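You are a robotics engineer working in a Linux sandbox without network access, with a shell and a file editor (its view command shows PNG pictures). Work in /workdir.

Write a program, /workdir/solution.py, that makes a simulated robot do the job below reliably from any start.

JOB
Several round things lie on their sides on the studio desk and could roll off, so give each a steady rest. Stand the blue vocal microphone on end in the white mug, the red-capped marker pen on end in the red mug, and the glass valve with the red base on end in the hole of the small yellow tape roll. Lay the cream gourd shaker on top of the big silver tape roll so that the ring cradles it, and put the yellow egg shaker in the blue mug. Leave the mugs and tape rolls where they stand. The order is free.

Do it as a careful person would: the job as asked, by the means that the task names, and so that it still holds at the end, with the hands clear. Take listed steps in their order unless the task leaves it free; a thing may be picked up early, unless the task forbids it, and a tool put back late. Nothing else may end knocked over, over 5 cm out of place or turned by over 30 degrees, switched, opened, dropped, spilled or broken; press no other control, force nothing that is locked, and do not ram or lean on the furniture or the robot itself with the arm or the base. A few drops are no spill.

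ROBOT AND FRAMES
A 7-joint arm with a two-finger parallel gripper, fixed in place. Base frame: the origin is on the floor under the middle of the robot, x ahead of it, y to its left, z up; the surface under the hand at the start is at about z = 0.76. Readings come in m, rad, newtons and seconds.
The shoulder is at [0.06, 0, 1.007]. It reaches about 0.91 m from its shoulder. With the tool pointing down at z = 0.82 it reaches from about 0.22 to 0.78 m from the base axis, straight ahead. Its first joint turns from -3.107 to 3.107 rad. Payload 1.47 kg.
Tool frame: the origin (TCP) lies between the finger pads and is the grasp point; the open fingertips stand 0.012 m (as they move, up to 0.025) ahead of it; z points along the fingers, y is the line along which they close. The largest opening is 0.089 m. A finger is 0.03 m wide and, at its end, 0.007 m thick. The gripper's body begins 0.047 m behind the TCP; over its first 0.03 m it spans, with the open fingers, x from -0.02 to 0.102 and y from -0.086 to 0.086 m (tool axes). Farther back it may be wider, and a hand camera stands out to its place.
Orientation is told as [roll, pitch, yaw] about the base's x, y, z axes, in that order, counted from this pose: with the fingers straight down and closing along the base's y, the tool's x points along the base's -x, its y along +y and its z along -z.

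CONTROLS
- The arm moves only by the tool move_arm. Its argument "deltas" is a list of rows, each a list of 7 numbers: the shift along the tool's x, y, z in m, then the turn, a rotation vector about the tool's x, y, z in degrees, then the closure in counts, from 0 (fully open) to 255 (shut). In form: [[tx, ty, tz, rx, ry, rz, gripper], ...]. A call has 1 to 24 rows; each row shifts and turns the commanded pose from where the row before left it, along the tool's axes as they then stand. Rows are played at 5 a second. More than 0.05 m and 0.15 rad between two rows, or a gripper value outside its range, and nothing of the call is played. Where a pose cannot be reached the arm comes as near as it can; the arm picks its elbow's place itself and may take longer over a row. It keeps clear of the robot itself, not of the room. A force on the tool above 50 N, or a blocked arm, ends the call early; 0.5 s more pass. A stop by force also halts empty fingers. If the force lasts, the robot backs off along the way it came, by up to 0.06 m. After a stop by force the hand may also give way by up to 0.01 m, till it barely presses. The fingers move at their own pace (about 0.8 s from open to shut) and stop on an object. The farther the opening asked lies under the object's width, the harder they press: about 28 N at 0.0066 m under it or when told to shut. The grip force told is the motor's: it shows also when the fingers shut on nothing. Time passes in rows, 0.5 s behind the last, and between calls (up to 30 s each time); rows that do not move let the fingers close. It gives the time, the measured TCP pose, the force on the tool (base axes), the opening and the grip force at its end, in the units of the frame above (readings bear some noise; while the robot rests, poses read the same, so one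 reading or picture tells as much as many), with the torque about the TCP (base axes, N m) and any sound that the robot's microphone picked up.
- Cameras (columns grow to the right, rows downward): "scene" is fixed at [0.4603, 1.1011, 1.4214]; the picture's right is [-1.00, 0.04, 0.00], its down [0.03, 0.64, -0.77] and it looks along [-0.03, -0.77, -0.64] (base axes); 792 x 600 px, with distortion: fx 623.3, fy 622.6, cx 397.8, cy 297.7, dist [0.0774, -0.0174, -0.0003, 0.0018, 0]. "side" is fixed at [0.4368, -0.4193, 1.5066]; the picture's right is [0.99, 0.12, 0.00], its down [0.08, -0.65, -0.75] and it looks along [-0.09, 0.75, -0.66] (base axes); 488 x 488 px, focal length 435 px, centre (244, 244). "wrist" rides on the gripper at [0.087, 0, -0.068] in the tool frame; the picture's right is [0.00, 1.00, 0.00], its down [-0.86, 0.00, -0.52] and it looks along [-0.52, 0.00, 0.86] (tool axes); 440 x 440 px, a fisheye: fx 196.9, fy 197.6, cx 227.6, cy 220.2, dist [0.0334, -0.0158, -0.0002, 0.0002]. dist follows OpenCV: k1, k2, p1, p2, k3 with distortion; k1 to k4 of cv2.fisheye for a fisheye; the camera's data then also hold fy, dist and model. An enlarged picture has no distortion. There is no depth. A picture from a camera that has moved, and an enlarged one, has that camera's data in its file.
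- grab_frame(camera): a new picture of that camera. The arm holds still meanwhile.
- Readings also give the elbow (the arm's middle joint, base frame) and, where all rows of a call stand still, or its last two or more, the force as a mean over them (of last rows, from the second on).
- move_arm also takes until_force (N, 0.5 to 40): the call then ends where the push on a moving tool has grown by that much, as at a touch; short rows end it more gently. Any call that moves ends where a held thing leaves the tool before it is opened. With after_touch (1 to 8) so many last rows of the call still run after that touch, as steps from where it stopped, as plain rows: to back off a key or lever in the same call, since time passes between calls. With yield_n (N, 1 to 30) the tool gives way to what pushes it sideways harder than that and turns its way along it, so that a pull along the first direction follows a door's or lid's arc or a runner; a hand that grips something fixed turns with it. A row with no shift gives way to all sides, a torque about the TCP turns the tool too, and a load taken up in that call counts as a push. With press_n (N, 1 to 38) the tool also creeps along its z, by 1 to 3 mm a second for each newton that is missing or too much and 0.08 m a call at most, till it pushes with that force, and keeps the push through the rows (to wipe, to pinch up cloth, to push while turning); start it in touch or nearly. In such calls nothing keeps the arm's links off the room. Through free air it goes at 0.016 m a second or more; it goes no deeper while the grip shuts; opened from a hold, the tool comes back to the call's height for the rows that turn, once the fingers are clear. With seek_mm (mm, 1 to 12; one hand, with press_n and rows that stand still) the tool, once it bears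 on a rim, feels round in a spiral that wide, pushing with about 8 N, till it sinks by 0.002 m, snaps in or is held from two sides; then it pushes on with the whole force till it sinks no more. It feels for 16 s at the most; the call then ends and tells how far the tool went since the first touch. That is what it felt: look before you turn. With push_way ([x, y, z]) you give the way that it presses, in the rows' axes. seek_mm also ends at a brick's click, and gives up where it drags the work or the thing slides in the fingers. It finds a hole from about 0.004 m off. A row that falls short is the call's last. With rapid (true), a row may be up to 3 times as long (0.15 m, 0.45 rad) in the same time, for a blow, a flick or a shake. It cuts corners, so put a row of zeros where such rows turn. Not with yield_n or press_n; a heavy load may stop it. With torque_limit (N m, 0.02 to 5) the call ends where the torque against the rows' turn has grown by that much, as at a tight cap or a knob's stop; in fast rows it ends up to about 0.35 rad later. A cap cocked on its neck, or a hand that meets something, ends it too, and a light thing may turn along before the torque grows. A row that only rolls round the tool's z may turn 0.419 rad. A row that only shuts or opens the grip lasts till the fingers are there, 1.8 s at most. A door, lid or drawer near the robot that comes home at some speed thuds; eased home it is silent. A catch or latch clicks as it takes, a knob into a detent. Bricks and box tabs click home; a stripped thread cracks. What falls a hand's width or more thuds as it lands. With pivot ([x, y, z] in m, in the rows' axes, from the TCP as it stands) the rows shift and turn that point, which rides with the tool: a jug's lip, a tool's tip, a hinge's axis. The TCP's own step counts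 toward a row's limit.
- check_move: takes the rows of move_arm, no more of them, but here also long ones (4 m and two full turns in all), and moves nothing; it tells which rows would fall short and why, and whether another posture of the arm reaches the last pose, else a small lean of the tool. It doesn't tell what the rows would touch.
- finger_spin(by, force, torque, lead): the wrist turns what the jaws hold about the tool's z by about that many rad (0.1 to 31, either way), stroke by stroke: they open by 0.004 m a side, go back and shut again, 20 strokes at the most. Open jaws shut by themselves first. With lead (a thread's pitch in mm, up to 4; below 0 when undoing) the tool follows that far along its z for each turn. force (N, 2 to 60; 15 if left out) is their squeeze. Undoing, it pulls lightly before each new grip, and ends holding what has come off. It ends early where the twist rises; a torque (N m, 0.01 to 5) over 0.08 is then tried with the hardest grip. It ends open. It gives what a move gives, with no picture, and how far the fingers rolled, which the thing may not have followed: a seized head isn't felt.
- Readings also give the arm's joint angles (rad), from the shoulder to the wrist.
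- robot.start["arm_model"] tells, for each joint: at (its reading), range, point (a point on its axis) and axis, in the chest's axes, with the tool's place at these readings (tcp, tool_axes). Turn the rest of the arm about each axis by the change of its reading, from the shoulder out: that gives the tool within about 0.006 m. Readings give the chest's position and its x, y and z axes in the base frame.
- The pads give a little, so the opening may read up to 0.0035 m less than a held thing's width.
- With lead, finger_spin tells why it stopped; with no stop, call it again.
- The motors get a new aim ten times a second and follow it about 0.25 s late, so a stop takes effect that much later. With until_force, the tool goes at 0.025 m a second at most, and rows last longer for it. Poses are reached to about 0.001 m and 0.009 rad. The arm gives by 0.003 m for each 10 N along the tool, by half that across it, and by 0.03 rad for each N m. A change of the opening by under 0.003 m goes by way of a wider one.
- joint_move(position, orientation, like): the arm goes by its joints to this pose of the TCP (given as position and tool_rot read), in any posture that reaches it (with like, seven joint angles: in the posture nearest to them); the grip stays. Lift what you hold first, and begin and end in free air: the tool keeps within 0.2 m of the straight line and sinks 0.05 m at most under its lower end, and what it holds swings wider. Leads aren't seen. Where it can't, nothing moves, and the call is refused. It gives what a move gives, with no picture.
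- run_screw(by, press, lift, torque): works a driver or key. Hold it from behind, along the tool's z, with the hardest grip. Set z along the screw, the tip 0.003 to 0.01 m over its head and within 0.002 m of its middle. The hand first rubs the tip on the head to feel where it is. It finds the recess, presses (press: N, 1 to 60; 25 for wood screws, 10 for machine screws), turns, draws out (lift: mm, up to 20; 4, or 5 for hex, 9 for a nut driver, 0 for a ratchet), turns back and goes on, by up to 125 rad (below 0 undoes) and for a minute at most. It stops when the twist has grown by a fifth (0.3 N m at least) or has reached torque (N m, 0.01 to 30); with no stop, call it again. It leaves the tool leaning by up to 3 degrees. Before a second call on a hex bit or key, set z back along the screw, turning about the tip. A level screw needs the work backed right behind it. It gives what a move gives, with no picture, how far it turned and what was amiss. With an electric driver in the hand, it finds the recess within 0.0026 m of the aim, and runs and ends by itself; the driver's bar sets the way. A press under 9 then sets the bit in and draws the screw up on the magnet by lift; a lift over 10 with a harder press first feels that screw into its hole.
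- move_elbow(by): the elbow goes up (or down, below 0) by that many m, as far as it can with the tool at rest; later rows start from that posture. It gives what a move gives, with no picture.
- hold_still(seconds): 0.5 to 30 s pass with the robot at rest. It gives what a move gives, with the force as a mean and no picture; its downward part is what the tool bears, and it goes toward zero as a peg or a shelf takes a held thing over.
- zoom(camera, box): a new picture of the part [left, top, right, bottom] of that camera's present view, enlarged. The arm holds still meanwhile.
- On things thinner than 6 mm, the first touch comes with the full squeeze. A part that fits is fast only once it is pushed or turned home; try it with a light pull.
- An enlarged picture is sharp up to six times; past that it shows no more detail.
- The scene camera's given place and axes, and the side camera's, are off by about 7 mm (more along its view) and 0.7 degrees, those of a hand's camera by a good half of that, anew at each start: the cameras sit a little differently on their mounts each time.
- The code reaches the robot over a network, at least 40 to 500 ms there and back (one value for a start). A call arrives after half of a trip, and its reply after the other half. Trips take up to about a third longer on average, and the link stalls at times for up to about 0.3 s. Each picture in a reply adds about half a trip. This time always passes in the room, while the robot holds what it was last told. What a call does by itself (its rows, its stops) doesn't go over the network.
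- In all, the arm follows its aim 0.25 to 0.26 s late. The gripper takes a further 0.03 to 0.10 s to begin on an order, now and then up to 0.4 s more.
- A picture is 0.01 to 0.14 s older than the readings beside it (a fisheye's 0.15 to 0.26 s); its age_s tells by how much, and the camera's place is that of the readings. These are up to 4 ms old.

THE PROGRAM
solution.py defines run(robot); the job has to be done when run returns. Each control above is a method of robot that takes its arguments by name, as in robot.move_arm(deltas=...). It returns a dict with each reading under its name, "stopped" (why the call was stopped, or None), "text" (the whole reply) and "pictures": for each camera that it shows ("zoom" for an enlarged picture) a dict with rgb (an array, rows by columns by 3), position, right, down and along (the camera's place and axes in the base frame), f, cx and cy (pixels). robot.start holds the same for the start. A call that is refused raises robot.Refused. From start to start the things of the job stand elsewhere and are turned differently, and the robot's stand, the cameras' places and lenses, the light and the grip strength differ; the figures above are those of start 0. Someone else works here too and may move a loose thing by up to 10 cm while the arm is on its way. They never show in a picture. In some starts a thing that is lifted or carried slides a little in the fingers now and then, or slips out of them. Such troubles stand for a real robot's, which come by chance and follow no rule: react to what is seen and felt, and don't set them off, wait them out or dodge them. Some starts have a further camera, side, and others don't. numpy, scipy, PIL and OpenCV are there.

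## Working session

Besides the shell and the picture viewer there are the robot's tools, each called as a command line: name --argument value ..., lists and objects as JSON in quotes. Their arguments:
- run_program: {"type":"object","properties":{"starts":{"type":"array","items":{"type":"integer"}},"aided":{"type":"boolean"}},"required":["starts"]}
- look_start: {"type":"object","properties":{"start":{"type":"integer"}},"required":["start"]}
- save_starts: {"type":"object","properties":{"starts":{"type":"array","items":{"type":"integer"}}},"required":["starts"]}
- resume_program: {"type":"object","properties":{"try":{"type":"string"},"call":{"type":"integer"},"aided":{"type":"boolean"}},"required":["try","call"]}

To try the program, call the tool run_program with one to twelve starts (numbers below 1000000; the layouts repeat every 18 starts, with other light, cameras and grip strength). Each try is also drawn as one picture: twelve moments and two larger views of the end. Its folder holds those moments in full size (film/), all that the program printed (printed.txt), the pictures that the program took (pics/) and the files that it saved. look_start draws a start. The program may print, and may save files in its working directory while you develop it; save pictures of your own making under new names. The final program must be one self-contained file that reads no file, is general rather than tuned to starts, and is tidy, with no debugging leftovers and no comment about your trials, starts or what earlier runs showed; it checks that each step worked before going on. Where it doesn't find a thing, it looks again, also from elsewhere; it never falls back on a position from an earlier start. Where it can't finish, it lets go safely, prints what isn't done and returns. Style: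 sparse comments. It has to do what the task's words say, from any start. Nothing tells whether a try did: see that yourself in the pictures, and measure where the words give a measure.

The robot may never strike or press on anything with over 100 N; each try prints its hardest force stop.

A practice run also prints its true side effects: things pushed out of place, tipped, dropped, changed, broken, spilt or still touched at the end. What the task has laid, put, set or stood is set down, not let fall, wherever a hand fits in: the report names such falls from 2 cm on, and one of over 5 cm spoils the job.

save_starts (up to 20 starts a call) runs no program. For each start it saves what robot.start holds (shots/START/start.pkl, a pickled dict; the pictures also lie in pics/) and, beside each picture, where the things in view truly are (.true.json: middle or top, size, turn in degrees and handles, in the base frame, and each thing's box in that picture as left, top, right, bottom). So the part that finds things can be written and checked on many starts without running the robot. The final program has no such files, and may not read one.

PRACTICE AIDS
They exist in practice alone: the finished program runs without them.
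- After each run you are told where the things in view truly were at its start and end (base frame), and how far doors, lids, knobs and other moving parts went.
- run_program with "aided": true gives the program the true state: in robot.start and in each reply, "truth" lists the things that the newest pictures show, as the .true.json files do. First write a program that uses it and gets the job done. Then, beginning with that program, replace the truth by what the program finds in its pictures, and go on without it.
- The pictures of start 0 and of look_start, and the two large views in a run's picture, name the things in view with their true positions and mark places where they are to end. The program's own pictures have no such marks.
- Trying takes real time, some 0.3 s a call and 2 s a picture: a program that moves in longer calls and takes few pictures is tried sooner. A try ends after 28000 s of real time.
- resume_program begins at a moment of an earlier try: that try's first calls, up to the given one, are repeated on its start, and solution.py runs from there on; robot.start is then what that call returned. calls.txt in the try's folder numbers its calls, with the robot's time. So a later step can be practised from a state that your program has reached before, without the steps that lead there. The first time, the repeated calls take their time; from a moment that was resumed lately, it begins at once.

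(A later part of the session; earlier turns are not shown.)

View /workdir/v/a.png

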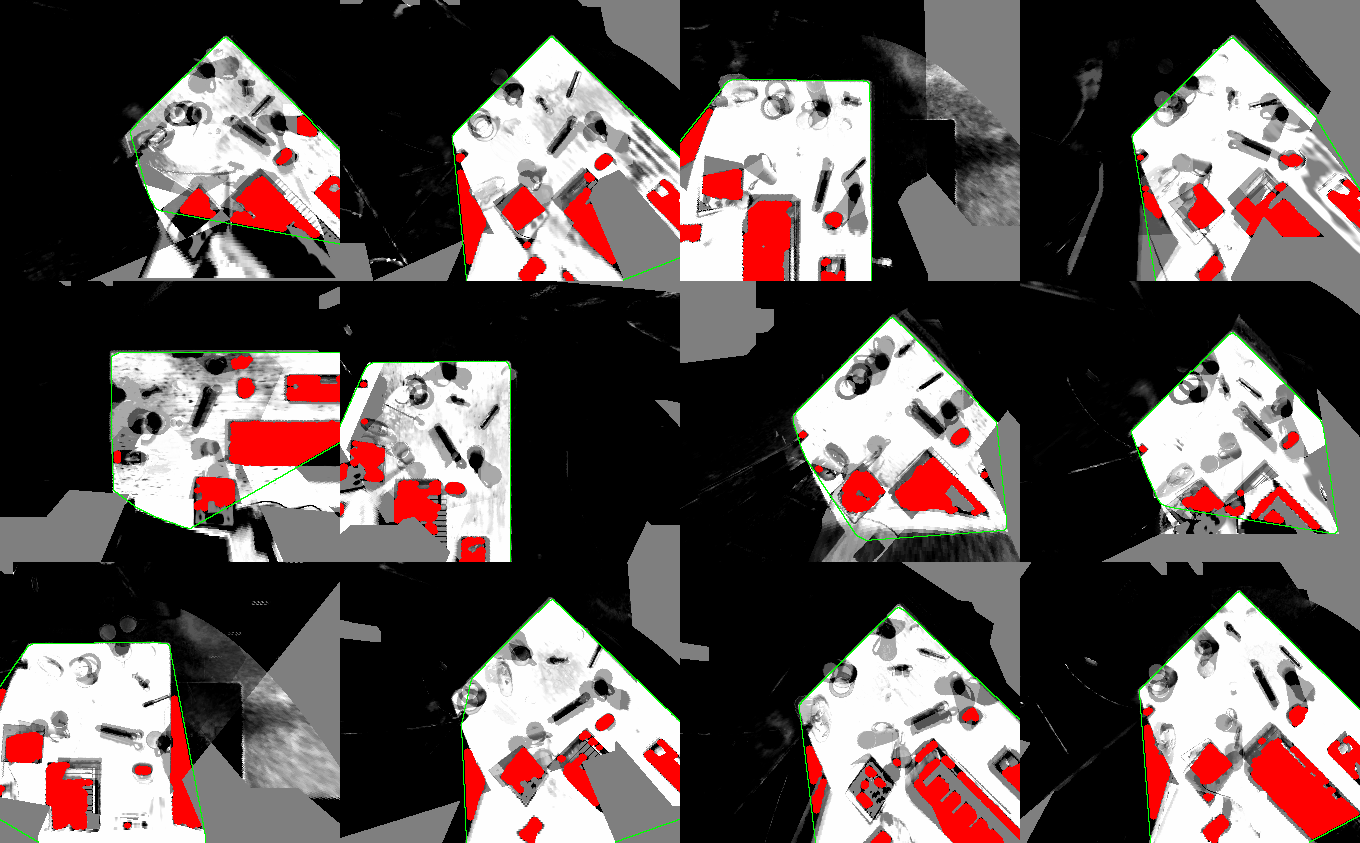

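```bash
cd /workdir; ls; ls src dev runs; wc -l src/*.py; cat src/a_head.py src/b_shapes.py
```

```text
dev
pics
runs
shots
solution.py
src
start0
v
dev:
__pycache__
base.py
build.sh
cal.pkl
lamp.py
mont.py
prog.py
rooms.pkl
show1.py
stats.py
t_cal.py
t_lamp.py
t_search.py
truth.py

runs:
002_start0
003_start14
004_start14
005_start14
006_start14

src:
a_head.py
b_shapes.py
c_vision.py
d_room.py
e_body.py
f_plan.py
   56 src/a_head.py
   85 src/b_shapes.py
  333 src/c_vision.py
  143 src/d_room.py
  113 src/e_body.py
  235 src/f_plan.py
  965 total
"""Gives the round things on the studio desk a steady rest in the mugs and tape rolls."""
from dataclasses import dataclass, replace

import cv2
import numpy as np
from scipy.sparse.csgraph import dijkstra
from scipy.spatial.transform import Rotation

DESK = 0.76
UP = np.array([0.0, 0.0, 1.0])
TOOL_DOWN = np.diag([-1.0, 1.0, -1.0])


class Trouble(Exception):
    """A step did not go as planned."""


def norm(v):
    return np.linalg.norm(v, axis=-1)


def unit(v):
    v = np.asarray(v, float)
    return v / np.maximum(norm(v), 1e-12)[..., None]


def dot(a, b):
    return np.sum(a * b, axis=-1)


def level(v):
    return np.asarray(v, float) * [1, 1, 0]


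def heading(angle):
    return np.stack([np.cos(angle), np.sin(angle), np.zeros_like(angle)], -1)


def turn(vector):
    return Rotation.from_rotvec(vector).as_matrix()


def angle_between(a, b):
    return np.arccos(np.clip(dot(a, b), -1, 1))


def ramp(x, zero, one):
    return np.clip((x - zero) / (one - zero), 0, 1)


def tool_axes(z, x):
    z = unit(z)
    x = unit(x - dot(x, z)[..., None] * z)
    return np.stack([x, np.cross(z, x), z], -1)


# ---------------------------------------------------------------- shapes

class Shape:
    """A body of revolution. Its outline lists (height, radius, colour up to the next point), in mm."""

    def __init__(self, outline, key, rest=0.0, droop=0.0, hollow=False):
        self.s = np.array([p[0] for p in outline]) / 1000
        self.r = np.array([p[1] for p in outline]) / 1000
        self.colours = np.array([COLOURS.index(p[2]) for p in outline[:-1]])
        self.normals = unit(np.stack([np.diff(self.s), -np.diff(self.r)], -1))
        self.lengths = np.hypot(np.diff(self.s), np.diff(self.r))
        self.foot, self.top, self.radius = self.s.min(), self.s.max(), self.r.max()
        self.bore = self.r[-1] if hollow else 0.0
        self.key, self.rest, self.droop, self.hollow = COLOURS.index(key), rest, droop, hollow

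    def radius_at(self, s):
        last = np.argmax(self.s) + 1
        return np.interp(s, self.s[:last], self.r[:last])

    def stations(self, spacing):
        """Points along the outline: their segment, height and radius."""
        counts = np.maximum(1, np.round(self.lengths / spacing)).astype(int)
        i = np.repeat(np.arange(len(counts)), counts)
        t = np.concatenate([(np.arange(n) + 0.5) / n for n in counts])
        return i, self.s[i] + t * np.diff(self.s)[i], self.r[i] + t * np.diff(self.r)[i]

    def lying(self, xy, yaw):
        centre = np.concatenate([xy, np.full(np.shape(yaw) + (1,), DESK + self.rest)], -1)
        if self.hollow:
            return centre, np.broadcast_to(UP, centre.shape)
        return centre, unit(heading(yaw) + self.droop * UP)


COLOURS = ("any", "red", "blue", "yellow", "cream", "white", "grey", "dark", "card", "wood")
WOOD = COLOURS.index("wood")


def mug(colour):
    return Shape([(2, 38.5, colour), (94, 39, "any"), (94.1, 35.7, "grey"), (70, 35.5, None)],
                 "grey" if colour == "any" else colour, hollow=True)


SHAPES = {
    "red mug": mug("red"),
    "blue mug": mug("blue"),
    "silver roll": Shape([(0, 57.5, "any"), (48, 57.5, "white"), (48, 40.8, "card"), (48, 38, "card"),
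                          (25, 38, None)], "white", hollow=True),
    "yellow roll": Shape([(0, 31, "yellow"), (19, 31, "yellow"), (19, 20.3, "any"), (19, 17.25, "card"),
                          (9, 17.25, None)], "yellow", hollow=True),
    "white mug": mug("any"),
    "microphone": Shape([(-105, 0, "blue"), (-105, 13.5, "blue"), (-102, 15.8, "blue"), (42, 16, "dark"),
                         (43, 17.5, "dark"), (58, 20, "grey"), (74, 24, "grey"), (88, 22, "grey"),
                         (101, 13.5, "grey"), (105.5, 0, None)], "blue", rest=0.0206, droop=0.044),
    "gourd": Shape([(-68, 0, "cream"), (-68, 19, "cream"), (-43, 32, "cream"), (0, 35, "cream"),
                    (43, 32, "cream"), (68, 19, "cream"), (68, 0, None)], "cream", rest=0.035),
    "egg": Shape([(-28, 0, "yellow"), (-27.5, 11.5, "yellow"), (-18, 20, "yellow"), (-4, 22, "yellow"),
                  (16, 17, "yellow"), (26.5, 8, "yellow"), (28, 0, None)], "yellow", rest=0.0215),
    "pen": Shape([(-67.5, 0, "red"), (-67.5, 8.2, "red"), (-59, 8.4, "white"), (20.5, 8.4, "red"),
                  (22, 8.9, "red"), (64, 8.8, "red"), (67.5, 7, "red"), (67.5, 0, None)], "red", rest=0.009),
    "valve": Shape([(-35, 0, "any"), (-35, 15.7, "red"), (-12, 15.7, "dark"), (-11, 15.3, "dark"),
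                    (35, 15.3, "dark"), (46, 11, "any"), (52, 0, None)], "red", rest=0.0155),
}


@dataclass
class Thing:
    name: str
    centre: np.ndarray
    axis: np.ndarray
    score: float = 0.0

    @property
    def shape(self):
        return SHAPES[self.name]

    def point(self, s):
        return self.centre + np.multiply.outer(s, self.axis)

    def in_tool(self, p, R):
        return replace(self, centre=(self.centre - p) @ R, axis=self.axis @ R)

    def in_room(self, p, R):
        return replace(self, centre=p + R @ self.centre, axis=R @ self.axis)
```

```bash
cd /workdir; cat src/c_vision.py
```

```text
# ---------------------------------------------------------------- pictures

class Lens:
    """A camera at one pose. `error` is the correction of its mount: a shift and a turn in its own axes."""

    def __init__(self, data, error):
        self.told = np.array(data["position"], float)
        self.told_axes = Rotation.from_matrix([data["right"], data["down"], data["along"]]).as_matrix()
        self.focal = np.array([data["f"], data.get("fy", data["f"])])
        self.middle = np.array([data["cx"], data["cy"]])
        self.size = np.array(data["rgb"].shape[1::-1])
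        self.dist, self.model, self.error = data.get("dist"), data.get("model"), error

    @property
    def position(self):
        return self.told + self.error[:3] @ self.told_axes

    def project(self, points):
        axes = turn(self.error[3:]).T @ self.told_axes
        x, y, z = np.moveaxis((points - self.position) @ axes.T, -1, 0)
        if self.model == "fisheye":
            r = np.hypot(x, y) + 1e-12
            angle = np.arctan2(r, z)
            gain = angle * np.polyval([*self.dist[::-1], 1], np.minimum(angle, 1.5) ** 2) / r
            x, y = x * gain, y * gain
        else:
            x, y = x / np.maximum(z, 1e-3), y / np.maximum(z, 1e-3)
            if self.dist is not None:
                k1, k2, p1, p2, k3 = self.dist
                r2 = np.minimum(x * x + y * y, 1.5)
                gain = np.polyval([k3, k2, k1, 1], r2)
                x, y = (x * gain + 2 * p1 * x * y + p2 * (r2 + 2 * x * x),
                        y * gain + 2 * p2 * x * y + p1 * (r2 + 2 * y * y))
        return np.stack([x, y], -1) * self.focal + self.middle - 0.5

    def covers(self, uv, border=2):
        inside = np.all((uv > border) & (uv < self.size - 1 - border), -1)
        if self.model == "fisheye":
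            inside &= norm(uv - self.middle) < 0.47 * self.size[0]
        return inside


def colour_maps(rgb):
    """How well each pixel fits each of COLOURS."""
    hue, sat, val = cv2.split(cv2.cvtColor(rgb / 255, cv2.COLOR_RGB2HSV))
    hue = (hue + 60) % 360 - 60
    lit = ramp(val, 0.04, 0.1)
    glare = ramp(val, 0.85, 0.97)
    warm = ramp(hue, 14, 22) * ramp(hue, 75, 65)
    maps = {
        "any": np.ones_like(hue),
        "red": ramp(hue, -35, -20) * ramp(hue, 21, 13) * ramp(sat, 0.25, 0.5) * lit,
        "blue": ramp(hue, 190, 208) * ramp(hue, 275, 245) * ramp(sat, 0.1, 0.3) * lit,
        "yellow": warm * ramp(hue + 20 * sat, 49, 55) * ramp(sat + 0.15 * glare, 0.42, 0.6) * lit,
        "cream": np.maximum(ramp(hue, 37, 45) * ramp(hue, 110, 80) * ramp(sat, 0.03, 0.1), glare)
        * ramp(sat - 0.15 * glare, 0.5, 0.36) * ramp(val, 0.25, 0.45),
        "white": ramp(sat - 0.15 * glare, 0.3, 0.15) * ramp(val, 0.2, 0.4),
        "grey": ramp(sat, 0.38, 0.22) * lit,
        "dark": np.maximum(ramp(val, 0.55, 0.35), ramp(sat, 0.33, 0.2)) * ramp(sat * val, 0.3, 0.18),
        "card": np.maximum(warm * ramp(sat, 0.1, 0.22), ramp(val, 0.2, 0.1)),
        "wood": np.maximum(warm * ramp(sat, 0.14, 0.27) * ramp(val, 0.1, 0.22), glare * ramp(hue, 120, 80)),
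    }
    return np.stack([maps[name] for name in COLOURS], -1)


class Picture(Lens):
    def __init__(self, data, error, hides=None):
        super().__init__(data, error)
        self.rgb = cv2.GaussianBlur(data["rgb"].astype(np.float32), (0, 0), 0.6)
        self.maps = np.round(255 * colour_maps(self.rgb)).astype(np.uint8)
        self.hides = hides

    def colour(self, uv, which):
        u, v = np.moveaxis(np.clip(np.round(uv), 0, self.size - 1).astype(int), -1, 0)
        return self.maps[v, u, which] / 255

    def shows(self, points, uv, name=None):
        seen = self.covers(uv)
        if self.hides is not None:
            seen[seen] = ~self.hides(self.position, points[seen], name)
        return seen


def facing_axes(centre, axis, eye):
    """The directions across the axis, toward the eye and sideways, and the eye's distance and height."""
    height = dot(eye - centre, axis)
    across = eye - centre - height[..., None] * axis + 1e-7
    toward = unit(across)
    return toward, np.cross(axis, toward), norm(across), height


def colour_score(shape, centres, axes, picture):
    """For many poses: how well the surface has its colours and how well it stands out from the desk."""
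    toward, side, far, height = facing_axes(centres, axes, picture.position)
    basis = np.stack([axes, toward, side], 1)
    i, s, r = shape.stations(0.014)
    angles = np.radians(np.arange(0, 360, 30) if shape.hollow else [-35, 0, 35])
    keep = shape.colours[i] > 0
    i, s, r = (np.repeat(a[keep], len(angles)) for a in (i, s, r))
    phi = np.resize(angles, len(i))
    points = centres[:, None] + np.stack([s, r * np.cos(phi), r * np.sin(phi)], -1) @ basis
    facing = shape.normals[i, 0] * (far[:, None] * np.cos(phi) - r) + shape.normals[i, 1] * (height[:, None] - s)
    uv = picture.project(points)
    weight = ramp(facing / np.hypot(far, height)[:, None], 0.05, 0.5) * np.minimum(shape.lengths[i], 0.014)
    seen = weight * picture.shows(points, uv)
    fits = picture.colour(uv, shape.colours[i]) * seen
    inside = np.ones(len(centres))
    for colour in np.unique(shape.colours[i]):
        part = shape.colours[i] == colour
        inside *= (fits[:, part].sum(1) + 0.002) / (seen[:, part].sum(1) + 0.003)

    if shape.hollow:
        phi = np.radians(np.arange(-100, 101, 20))
        rim = (shape.radius + 0.01) * np.stack([0 * phi, np.cos(phi), np.sin(phi)], -1)
        around = np.concatenate([rim, [[shape.top, -shape.radius - 0.01, 0]]])
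    else:
        s = np.linspace(shape.foot + 0.006, shape.top - 0.006, 7)
        r = shape.radius_at(s) + 0.008
        beyond = 0.008 + 0.5 * shape.radius
        around = np.concatenate([np.stack([s, 0 * s, r], -1), np.stack([s, 0 * s, -r], -1),
                                 [[shape.foot - beyond, 0, 0], [shape.top + beyond, 0, 0]] * 2])
    uv = picture.project(centres[:, None] + around @ basis)
    apart = 1 - 0.75 * picture.colour(uv, shape.key).mean(1)
    on_desk = ramp(picture.colour(uv, WOOD).mean(1), -0.1, 0.4)
    return inside * apart, on_desk, seen.sum(1) / (weight.sum(1) + 1e-9)


def contour(thing, eye, spacing):
    """Points on the edges that an eye sees, the edges' directions, and the colours on their inner side."""
    shape = thing.shape
    toward, side, far, height = facing_axes(thing.centre, thing.axis, eye)

    def radial(phi):
        return np.outer(np.cos(phi), toward) + np.outer(np.sin(phi), side)

    def facing(i, s, r, phi):
        return shape.normals[i, 0] * (far * np.cos(phi) - r) + shape.normals[i, 1] * (height - s) > 0

    def slope(i, phi):
        return np.outer(shape.normals[i, 0], thing.axis) - shape.normals[i, 1][:, None] * radial(phi)

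    parts = []
    i, s, r = shape.stations(spacing)
    cos = (r - shape.normals[i, 1] * (height - s) / np.maximum(shape.normals[i, 0], 1e-6)) / far
    keep = (np.abs(cos) < 0.98) & (shape.normals[i, 0] > 0.1)
    i, s, r, cos = i[keep], s[keep], r[keep], cos[keep]
    for sign in (1, -1):
        phi = sign * np.arccos(cos)
        parts.append((thing.point(s) + r[:, None] * radial(phi), slope(i, phi), -radial(phi), shape.colours[i]))
    for k in range(0 if shape.hollow else 1, len(shape.s) - 1):
        s, r = shape.s[k], shape.r[k]
        phi = np.linspace(0, 2 * np.pi, int(2 * np.pi * r / spacing) + 6, endpoint=False)
        above = facing(k, s, r, phi)
        below = facing(k - 1, s, r, phi) & (k > 0)
        keep = (above | below) if shape.colours[k] != shape.colours[k - 1] else (above != below)
        upper = above & (~below | (shape.colours[k - 1] == 0))
        phi, i, sign = phi[keep], np.where(upper, k, k - 1)[keep], np.where(upper, 1, -1)[keep]
        parts.append((thing.point(s) + r * radial(phi), radial(phi + np.pi / 2),
                      sign[:, None] * slope(i, phi), shape.colours[i]))
    return [np.concatenate(column) for column in zip(*parts)]


@dataclass
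class Edges:
    points: np.ndarray
    normals: np.ndarray   # how a shift of the point moves its edge, per m
    offsets: np.ndarray   # where the edge was found, in m
    strength: np.ndarray
    pixel: float


def find_edges(thing, picture, reach):
    """Searches across each expected edge, up to `reach` m, for the real one."""
    pixel = norm(thing.centre - picture.position) / picture.focal[0]
    points, tangents, inward, colours = contour(thing, picture.position, max(0.002, 2 * pixel))
    uv = picture.project(points)
    seen = picture.shows(points, uv)
    if seen.sum() < 8:
        return None
    points, tangents, inward, colours, uv = (a[seen] for a in (points, tangents, inward, colours, uv))
    jacobian = (picture.project(points[:, None] + 1e-4 * np.eye(3)) - uv[:, None]) / 1e-4
    along = unit(np.einsum("ni,nij->nj", tangents, jacobian))
    out = along[:, ::-1] * [1, -1]
    out *= np.where(dot(np.einsum("ni,nij->nj", inward, jacobian), out) > 0, -1, 1)[:, None]
    normals = np.einsum("nij,nj->ni", jacobian, out)
    scale = norm(normals)
    width = np.maximum(reach * scale, 1.5)
    steps = np.arange(-int(width.max()) - 4, int(width.max()) + 5)
    line = uv[:, None] + steps[:, None] * out[:, None]
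    profile = sum(cv2.remap(picture.rgb, (line + k * along[:, None]).astype(np.float32), None, cv2.INTER_LINEAR,
                            borderMode=cv2.BORDER_REPLICATE) for k in (-1.5, 0, 1.5)) / 3
    change = np.roll(profile, -1, 1) - np.roll(profile, 1, 1)
    mean = (np.roll(profile, -2, 1) + np.roll(profile, 2, 1)) / 2 + 20
    shade = dot(change, unit(mean))
    # A change of tint counts for more than one of brightness, which may be only a shadow.
    response = np.sqrt(0.25 * shade ** 2 + 4 * np.maximum(norm(change) ** 2 - shade ** 2, 0)) / norm(mean)
    peak = (response >= np.roll(response, 1, 1)) & (response > np.roll(response, -1, 1))
    inner = picture.colour(line - 2.5 * out[:, None], colours[:, None])
    strength = response / (response + 0.06) * (0.4 + 0.6 * inner) * peak * (np.abs(steps) <= width[:, None] + 0.5)
    best = np.argmax(strength * (1 - 0.5 * np.minimum(np.abs(steps) / width[:, None], 1)), 1)
    best = np.clip(best, 1, len(steps) - 2)
    rows = np.arange(len(points))
    a, b, c = (response[rows, best + k] for k in (-1, 0, 1))
    offsets = steps[best] + np.clip(0.5 * (c - a) / np.maximum(2 * b - a - c, 1e-9), -0.5, 0.5)
    return Edges(points, normals / scale[:, None], offsets / scale, strength[rows, best], pixel)


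def robust_solve(rows, offsets, strength, noise, spread, reach, shift=0.0):
    """Least squares that discounts stray edges; the unknowns have a prior of `spread` around -shift."""
    x = np.zeros(rows.shape[1])
    for scale in (1.0, 0.6, 0.35, 0.25):
        tolerance = np.maximum(scale * reach, noise)
        weight = strength ** 2 / (1 + ((offsets - rows @ x) / tolerance) ** 2) ** 2 / (3 * tolerance) ** 2
        x = np.linalg.solve((rows.T * weight) @ rows + np.diag(spread ** -2.0),
                            rows.T @ (weight * offsets) - shift / spread ** 2)
    return x


def edge_noise(edges):
    return np.full(len(edges.points), 0.0003 + 0.5 * edges.pixel)


ON_DESK = (np.eye(3), np.array([0.03, 0.03, 1e-5, 1e-5, 1e-5, 0.5]))


def fit(thing, pictures, reach, freedom=ON_DESK):
    """Moves a thing's outline onto the edges in the pictures. `freedom`: axes, and spreads along and about them."""
    basis, spread = freedom
    shift = np.zeros(6)
    for span in np.geomspace(reach, 0.0012, 6):
        found = [e for e in (find_edges(thing, picture, span) for picture in pictures) if e]
        if not found:
            break
        points, normals, offsets, strength = (np.concatenate([getattr(e, field) for e in found])
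                                              for field in ("points", "normals", "offsets", "strength"))
        rows = np.hstack([normals @ basis, np.cross(points - thing.centre, normals) @ basis])
        noise = np.concatenate([edge_noise(e) for e in found])
        step = robust_solve(rows, offsets, strength, noise, spread, span, shift)
        shift += step
        thing = replace(thing, centre=thing.centre + basis @ step[:3], axis=turn(basis @ step[3:]) @ thing.axis)
    return replace(thing, score=match(thing, pictures))


def match(thing, pictures):
    """From 0 to 1: how well the pictures show this thing at this pose."""
    scores, weights = [], []
    for picture in pictures:
        colour, _, seen = colour_score(thing.shape, thing.centre[None], thing.axis[None], picture)
        edges = find_edges(thing, picture, 0.0015)
        if edges and seen[0] > 0.15:
            near = np.exp(-0.5 * (edges.offsets / (0.0005 + 0.6 * edges.pixel)) ** 2)
            scores.append(np.mean(near * ramp(edges.strength, 0.15, 0.55)) * colour[0] ** 0.5)
            weights.append(seen[0])
    return float(np.dot(scores, weights) / max(sum(weights), 0.4))


def strongest(points, scores, count, apart):
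    """Indices of the best points that lie apart from each other."""
    scores, chosen = scores.copy(), []
    while len(chosen) < count and scores.size and scores.max() > 0:
        chosen.append(np.argmax(scores))
        scores[norm(points - points[chosen[-1]]) < apart] = 0
    return chosen


def grid(low, high, step):
    return np.stack(np.meshgrid(*(np.arange(a, b, step) for a, b in zip(low, high)), indexing="ij"), -1)


def search(name, picture, middle=(0.3, 0.0), span=0.95, count=6):
    """Where this thing may rest on the desk by this picture, best first."""
    shape = SHAPES[name]
    xy = grid(np.subtract(middle, span), np.add(middle, span), 0.006).reshape(-1, 2)
    xy = xy[(norm(xy) > 0.15) & (norm(xy) < 1.05)]
    i, s, r = shape.stations(0.002)
    key = np.median(s[shape.colours[i] == shape.key])
    cells, _ = shape.lying(xy, np.zeros(len(xy)))
    if shape.hollow:
        out = 0.0 if shape.key == COLOURS.index("grey") else shape.radius - 0.006
        cells = cells + key * UP + out * unit(level(picture.position - cells))
    uv = picture.project(cells)
    xy = xy[picture.covers(uv) & (picture.colour(uv, shape.key) > 0.3) & near_desk(picture, uv)]
    if not len(xy):
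        return []
    yaws = np.zeros(1) if shape.hollow else np.radians(np.arange(0, 360, 30 if name in ("egg", "gourd") else 10))
    centres, axes = shape.lying(np.repeat(xy, len(yaws), 0), np.tile(yaws, len(xy)))
    if not shape.hollow:
        centres = centres - key * level(axes)
    scores = np.concatenate([np.prod(colour_score(shape, centres[k:k + 4000], axes[k:k + 4000], picture), 0)
                             for k in range(0, len(centres), 4000)])
    picks = strongest(np.hstack([centres, 0.02 * axes]), scores, count, 0.016)
    found = [fit(Thing(name, centres[k], axes[k]), [picture], 0.009) for k in picks]
    return sorted(found, key=lambda thing: -thing.score)


def near_desk(picture, uv):
    size = int(0.1 * picture.focal[0] / (picture.position[2] - DESK)) | 1
    u, v = np.clip(np.round(uv), 0, picture.size - 1).astype(int).T
    return cv2.blur(picture.maps[..., WOOD], (size, size))[v, u] > 25


def calibrate(sightings, spreads, loose=0.03):
    """Corrects the cameras' mounts so that all pictures agree on where the rings stand.

    `sightings` pairs pictures with the rings as they appear in them; `spreads` lists (error, its spread).
    """
    rings = {ring.name: ring for _, ring in sightings}
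    column = {name: 2 * k for k, name in enumerate(rings)}
    column.update({id(error): 2 * len(rings) + 6 * k for k, (error, _) in enumerate(spreads)})
    spread = np.concatenate([np.full(2 * len(rings), loose)] + [s for _, s in spreads])
    for reach in (0.04, 0.008, 0.003, 0.0015, 0.0012):
        parts = []
        for picture, ring in sightings:
            seen = ring if reach > 0.01 else rings[ring.name]
            edges = find_edges(seen, picture, min(reach, 0.003))
            if not edges:
                continue
            rows = np.zeros((len(edges.points), len(spread)))
            k, c = column[ring.name], column[id(picture.error)]
            rows[:, k:k + 2] = edges.normals[:, :2]
            rows[:, c:c + 3] = -edges.normals @ picture.told_axes.T
            rows[:, c + 3:c + 6] = -np.cross(edges.points - picture.position, edges.normals) @ picture.told_axes.T
            parts.append((rows, edges.offsets + edges.normals @ (seen.centre - rings[ring.name].centre),
                          edges.strength, edge_noise(edges)))
        shift = np.concatenate([np.zeros(2 * len(rings))] + [error for error, _ in spreads])
        step = robust_solve(*map(np.concatenate, zip(*parts)), spread, reach, shift)
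        for name, ring in rings.items():
            rings[name] = replace(ring, centre=ring.centre + [*step[column[name]:column[name] + 2], 0])
        for error, _ in spreads:
            error += step[column[id(error)]:column[id(error)] + 6]
    return rings
```

```bash
cd /workdir; cat src/d_room.py src/e_body.py
```

```text
# ---------------------------------------------------------------- the desk and what stands on it

# The lamp and the blunt desk corner that it is clamped to, measured from the foot of its neck.
LAMP_FOOT = np.array([[0.042, -0.018], [0.042, 0.02], [-0.03, 0.02], [-0.03, -0.018]])
LAMP_CORNER = np.array([[0.6, 0.112], [0.042, 0.112], [-0.024, -0.019], [-0.075, -0.144], [-0.2, -0.52],
                        [0.6, -0.52]])
LAMP_NECK = np.array([[0.03, 0, 0.015], [0, 0, 0.02], [0.011, -0.003, 0.16], [0.034, -0.01, 0.23],
                      [0.075, -0.022, 0.305], [0.115, -0.033, 0.335], [0.15, -0.043, 0.32], [0.151, -0.043, 0.29]])
CELL = 0.005
MAP_LOW, MAP_HIGH = np.array([-0.4, -1.0]), np.array([1.3, 1.2])
CLUTTER_HEIGHT = 0.055


def wood_map(pictures):
    """The desk's plane from above: 1 where the pictures show wood, -1 where not, 0 where they don't tell."""
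    xy = grid(MAP_LOW, MAP_HIGH, CELL)
    points = np.concatenate([xy, np.full(xy.shape[:2] + (1,), DESK)], -1)
    total, count = np.zeros(xy.shape[:2]), np.zeros(xy.shape[:2])
    for picture in pictures:
        uv = picture.project(points)
        seen = picture.shows(points, uv)
        brightest = cv2.remap(picture.rgb.min(-1), uv.astype(np.float32), None, cv2.INTER_LINEAR)
        weight = seen * ramp(brightest, 225, 190)
        total += weight * (2 * picture.colour(uv, WOOD) - 1)
        count += weight
    return (total / np.maximum(count, 0.5)).astype(np.float32)


def find_lamp(wood):
    """The place and the axes of the gooseneck lamp, or None."""
    half = int(0.33 / CELL)
    near = (norm(grid([-half] * 2, [half + 1] * 2, 1)) < half).astype(np.float32)
    best = (0.0, None, None)
    for yaw in np.radians(np.arange(0, 360, 2.5)):
        axes = turn(yaw * UP)
        top, foot = (cv2.fillPoly(np.zeros_like(near), [np.round(
            16 * (outline @ axes[:2, :2].T / CELL + half))[:, ::-1].astype(np.int32)], 1, shift=4)
            for outline in (LAMP_CORNER, LAMP_FOOT))
        pattern = (top - cv2.blur(top, (13, 13))) * near * (1 - foot) - 0.8 * foot * top
        scores = cv2.filter2D(wood, -1, pattern / np.abs(pattern).sum(), borderType=cv2.BORDER_CONSTANT)
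        if scores.max() > best[0]:
            cell = np.unravel_index(np.argmax(scores), scores.shape)
            best = (scores.max(), np.array([*(MAP_LOW + CELL * np.array(cell)), DESK]), axes)
    return best[1:] if best[0] > 0.35 else None


def find_handle(mug, pictures):
    """The direction in which a mug's handle points."""
    ways = heading(np.radians(np.arange(0, 360, 5)))
    curve = np.array([[0.052, 0.078], [0.064, 0.073], [0.072, 0.058], [0.07, 0.042], [0.06, 0.028]])
    points = mug.centre + curve[:, :1] * ways[:, None] + curve[:, 1:] * UP
    colour = COLOURS.index(mug.name.split()[0])
    scores = np.zeros(len(ways))
    for picture in pictures:
        uv = picture.project(points)
        scores += np.mean(picture.colour(uv, colour) * picture.shows(points, uv), 1)
    return ways[np.argmax(scores - (np.roll(scores, 5) + np.roll(scores, -5)) / 2)]


def segment_distance(points, a, b):
    t = np.clip(dot(points - a, b - a) / dot(b - a, b - a), 0, 1)
    return norm(points - a - t[..., None] * (b - a))


def box_distance(across, along):
    return np.hypot(np.maximum(across, 0), np.maximum(along, 0)) + np.minimum(np.maximum(across, along), 0)


def thing_distance(points, thing):
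    shape = thing.shape
    s = dot(points - thing.centre, thing.axis)
    r = norm(points - thing.point(s))
    along = np.maximum(shape.foot - s, s - shape.top)
    if shape.hollow:
        return box_distance(np.maximum(shape.bore - r, r - shape.radius), along)
    return box_distance(r - shape.radius_at(np.clip(s, shape.foot + 0.001, shape.top - 0.001)), along)


class Room:
    """What is known of the desk top."""

    def __init__(self):
        self.things, self.handles = {}, {}
        self.lamp = self.clutter = self.inland = None

    def map_clutter(self, wood):
        """Notes the desk's extent, and whatever else than the job's things covers it."""
        def disc(size):
            return cv2.getStructuringElement(cv2.MORPH_ELLIPSE, (size, size))

        solid = cv2.morphologyEx((wood > 0.2).astype(np.uint8), cv2.MORPH_OPEN, disc(7))
        outlines, _ = cv2.findContours(solid, cv2.RETR_EXTERNAL, cv2.CHAIN_APPROX_SIMPLE)
        top = cv2.fillPoly(np.zeros_like(solid), [cv2.convexHull(max(outlines, key=cv2.contourArea))], 1)
        covered = (wood < -0.4) & (cv2.erode(top, disc(5)) > 0)
        xy = grid(MAP_LOW, MAP_HIGH, CELL)
        for thing in self.things.values():
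            shape = thing.shape
            points = np.concatenate([xy, np.full(xy.shape[:2] + (1,), thing.centre[2])], -1)
            covered &= (norm(points - thing.centre) > shape.radius + 0.012 if shape.hollow
                        else thing_distance(points, thing) > 0.008)
        covered = cv2.morphologyEx(covered.astype(np.uint8), cv2.MORPH_CLOSE, disc(3))
        covered = cv2.morphologyEx(covered, cv2.MORPH_OPEN, disc(7))
        self.clutter = CELL * (cv2.distanceTransform(1 - covered, cv2.DIST_L2, 5) - 0.5)
        self.inland = CELL * cv2.distanceTransform(top, cv2.DIST_L2, 5)

    @staticmethod
    def look_up(chart, points):
        i, j = np.moveaxis(np.clip(np.round((points[..., :2] - MAP_LOW) / CELL), 0,
                                   np.array(chart.shape) - 1).astype(int), -1, 0)
        return chart[i, j]

    def distance(self, points, skip=()):
        """From each point to the nearest obstacle, other than the desk top and the things named in `skip`."""
        gaps = [norm(level(points) - [0.06, 0, 0]) - 0.1]
        for name, thing in self.things.items():
            if name in skip:
                continue
            gaps.append(thing_distance(points, thing))
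            if name in self.handles:
                grip = thing.centre + 0.056 * self.handles[name]
                gaps.append(segment_distance(points, grip + 0.035 * UP, grip + 0.065 * UP) - 0.021)
        if self.clutter is not None:
            gaps.append(box_distance(self.look_up(self.clutter, points), points[..., 2] - DESK - CLUTTER_HEIGHT))
        if self.lamp is not None:
            local = (points - self.lamp[0]) @ self.lamp[1]
            gaps += [segment_distance(local, a, b) - 0.022 - 0.04 * b[2] for a, b in zip(LAMP_NECK, LAMP_NECK[1:])]
            gaps.append(local @ [0.93, -0.37, 0] + 0.13)   # the loudspeaker stands behind the desk
        return np.min(gaps, 0)

    def hides(self, eye, points, name):
        """Which of the points lie behind the wall of a mug or a tape roll."""
        hidden = np.zeros(len(points), bool)
        ray = points - eye
        for ring in self.things.values():
            if ring.shape.hollow and ring.name != name:
                start = level(eye - ring.centre)
                a, b = dot(level(ray), ray) + 1e-12, ray @ start
                root = b * b - a * (start @ start - ring.shape.radius ** 2)
                t = (-b - np.sqrt(np.abs(root))) / a
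                hidden |= (root > 0) & (t > 0) & (t < 1) & (eye[2] + t * ray[:, 2] < DESK + ring.shape.top)
        return hidden


# ---------------------------------------------------------------- the robot's body

WIDEST = 0.0887
PAD_HALF, PAD_LENGTH = 0.015, 0.038
HAND_BALLS = np.array(
    [[0, y, -0.067, 0.02] for y in (-0.03, 0, 0.03)] + [[0, y, -0.095, 0.027] for y in (-0.024, 0.024)]
    + [[0, y, -0.13, 0.036] for y in (-0.014, 0.014)] + [[0, 0, z, 0.041] for z in (-0.17, -0.21, -0.25)]
    + [[-0.039, 0, z, 0.021] for z in (-0.092, -0.108)] + [[0, -0.042, -0.162, 0.015]]
    + [[0.06, 0, -0.105, 0.012], [0.09, 0, -0.078, 0.022]])


def fingertip(width):
    """How far the fingertips stand ahead of the TCP at this opening."""
    return np.sqrt(0.055 ** 2 - (width / 2 - 0.009) ** 2) - 0.03


def finger_balls(width):
    one = np.array([[x, 0.0038, -d, 0.0038] for x in (-0.0122, 0, 0.0122) for d in (0.0038, 0.014, 0.025, 0.036)]
                   + [[0, 0.0075, -d, 0.007] for d in (0.015, 0.027, 0.038)]
                   + [[0, 0.009, -0.046, 0.009], [0, 0.019, -0.056, 0.01], [0, 0.031, -0.072, 0.011]])
    one += [0, width / 2, fingertip(width), 0]
    return np.vstack([one, one * [1, -1, 1, 1]])


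def thing_balls(thing):
    shape = thing.shape
    inset = min(shape.radius, 0.012)
    s = np.linspace(shape.foot + inset, shape.top - inset, 10)
    return np.column_stack([thing.point(s), shape.radius_at(s)])


def hand_hides(p, R, width, eye, points):
    """Which of the points the hand covers for this eye."""
    tip, y = fingertip(width), width / 2
    boxes = [((-0.021, -0.052, -0.1), (0.021, 0.052, -0.045)), ((-0.057, -0.052, -0.3), (0.04, 0.052, -0.08))]
    for side in (1, -1):
        boxes += [((-0.017, side * y, tip - 0.05), (0.017, side * (y + 0.016), tip + 0.001)),
                  ((-0.014, side * (y - 0.003), tip - 0.09), (0.014, side * (y + 0.042), tip - 0.04))]
    eye, points = (eye - p) @ R, (points - p) @ R
    if norm(eye) > 0.2:
        boxes.append(((0.04, -0.015, -0.12), (0.11, 0.015, -0.06)))
    hidden = np.zeros(len(points), bool)
    for box in np.array(boxes):
        t = (box[:, None] - eye) / (points - eye + 1e-12)
        first, last = t.min(0).max(-1), t.max(0).min(-1)
        hidden |= (first < last) & (first > 0) & (first < 1)
    return hidden


class Chain:
    """The arm's kinematics, for many postures at once."""

    def __init__(self, start):
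        model, chest = start["arm_model"], np.array(start["chest position"])
        self.at, self.axes = np.array(model["at"]), unit(model["axis"])
        self.low, self.high = np.array(model["range"]).T + [[0.08], [-0.08]]
        self.low[3] = 0.6   # short of a straight elbow
        self.points, self.tcp = model["point"] + chest, model["tcp"] + chest
        self.tool = Rotation.from_matrix(np.transpose(model["tool_axes"])).as_matrix()
        self.skews = np.cross(np.eye(3), self.axes[:, None])

    def forward(self, q):
        """The TCP, the tool's axes, and a point and the axis of each joint."""
        R, shift = np.tile(np.eye(3), (len(q), 1, 1)), 0
        points, axes = np.empty((2, len(q), 7, 3))
        for i, (angle, skew) in enumerate(zip((q - self.at).T[..., None, None], self.skews)):
            points[:, i], axes[:, i] = R @ self.points[i] + shift, R @ self.axes[i]
            R = R @ (np.eye(3) + np.sin(angle) * skew + (1 - np.cos(angle)) * (skew @ skew))
            shift = points[:, i] - R @ self.points[i]
        return R @ self.tcp + shift, R @ self.tool, points, axes

    def inverse(self, p, R, near=None):
        """Postures with the elbow up that reach the poses, and which of them do."""
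        if near is None:
            wrist = p - 0.25 * R[:, :, 2]
            q = np.tile([0, 0.2, 0, 1.6, 0, 1.3, 0.0], (len(p), 1))
            q[:, 0] = np.arctan2(wrist[:, 1], wrist[:, 0] - 0.06)
            seeded = self.forward(q)[1]
            q[:, 6] = np.arctan2(dot(R[:, :, 0], seeded[:, :, 1]) - dot(R[:, :, 1], seeded[:, :, 0]),
                                 dot(R[:, :, 0], seeded[:, :, 0]) + dot(R[:, :, 1], seeded[:, :, 1]))
        else:
            q = np.array(near)
        for _ in range(30 if near is None else 10):
            tcp, tool, points, axes = self.forward(q)
            miss = np.hstack([p - tcp, 0.3 * Rotation.from_matrix(R @ tool.swapaxes(1, 2)).as_rotvec()])
            columns = np.concatenate([np.cross(axes, tcp[:, None] - points), 0.3 * axes], 2)
            rows = columns.swapaxes(1, 2)
            drift = (-0.15 * q * np.eye(7)[2] * (near is None))[..., None]
            step = (drift + columns @ np.linalg.solve(rows @ columns + 2e-4 * np.eye(6),
                                                      miss[..., None] - rows @ drift))[..., 0]
            q = q + step / np.maximum(1, np.abs(step).max(1, keepdims=True) / 0.3)
            q[:, :6] = np.clip(q[:, :6], self.low[:6], self.high[:6])
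        if near is None:
            q[:, 6] = (q[:, 6] + np.pi) % (2 * np.pi) - np.pi
        return q, (norm(miss) < 0.002) & (q[:, 6] > self.low[6]) & (q[:, 6] < self.high[6]) & (q[:, 5] < 2.65)

    @staticmethod
    def strain(q):
        """A cost for postures that leave the arm little freedom."""
        return (2 * ramp(q[:, 3], 1.0, 0.6) ** 2 + ramp(q[:, 3], 2.7, 3.1) + 2 * ramp(np.abs(q[:, 6]), 2.5, 3.0)
                + ramp(q[:, 5], 0.45, 0.0) + ramp(q[:, 5], 2.3, 2.7) + ramp(np.abs(q[:, 4]), 1.6, 2.6)
                + ramp(np.abs(q[:, 2]), 0.3, 1.3))

    def balls(self, q, riding):
        """Centres and radii of balls that fill the forearm and the wrist, followed by those riding on the tool."""
        tcp, tool, points, axes = self.forward(q)
        wrist = points[:, 5]
        arm = [wrist + side * axes[:, 5] for side in (-0.035, 0.035)] + [(wrist + tcp - 0.24 * tool[:, :, 2]) / 2]
        arm += [wrist - back * axes[:, 4] for back in (0.07, 0.14, 0.21, 0.28)] + [points[:, 3]]
        centres = np.concatenate([np.stack(arm, 1), tcp[:, None] + riding[:, :3] @ tool.swapaxes(1, 2)], 1)
        return centres, np.concatenate([np.full(len(arm), 0.055), riding[:, 3]])
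```

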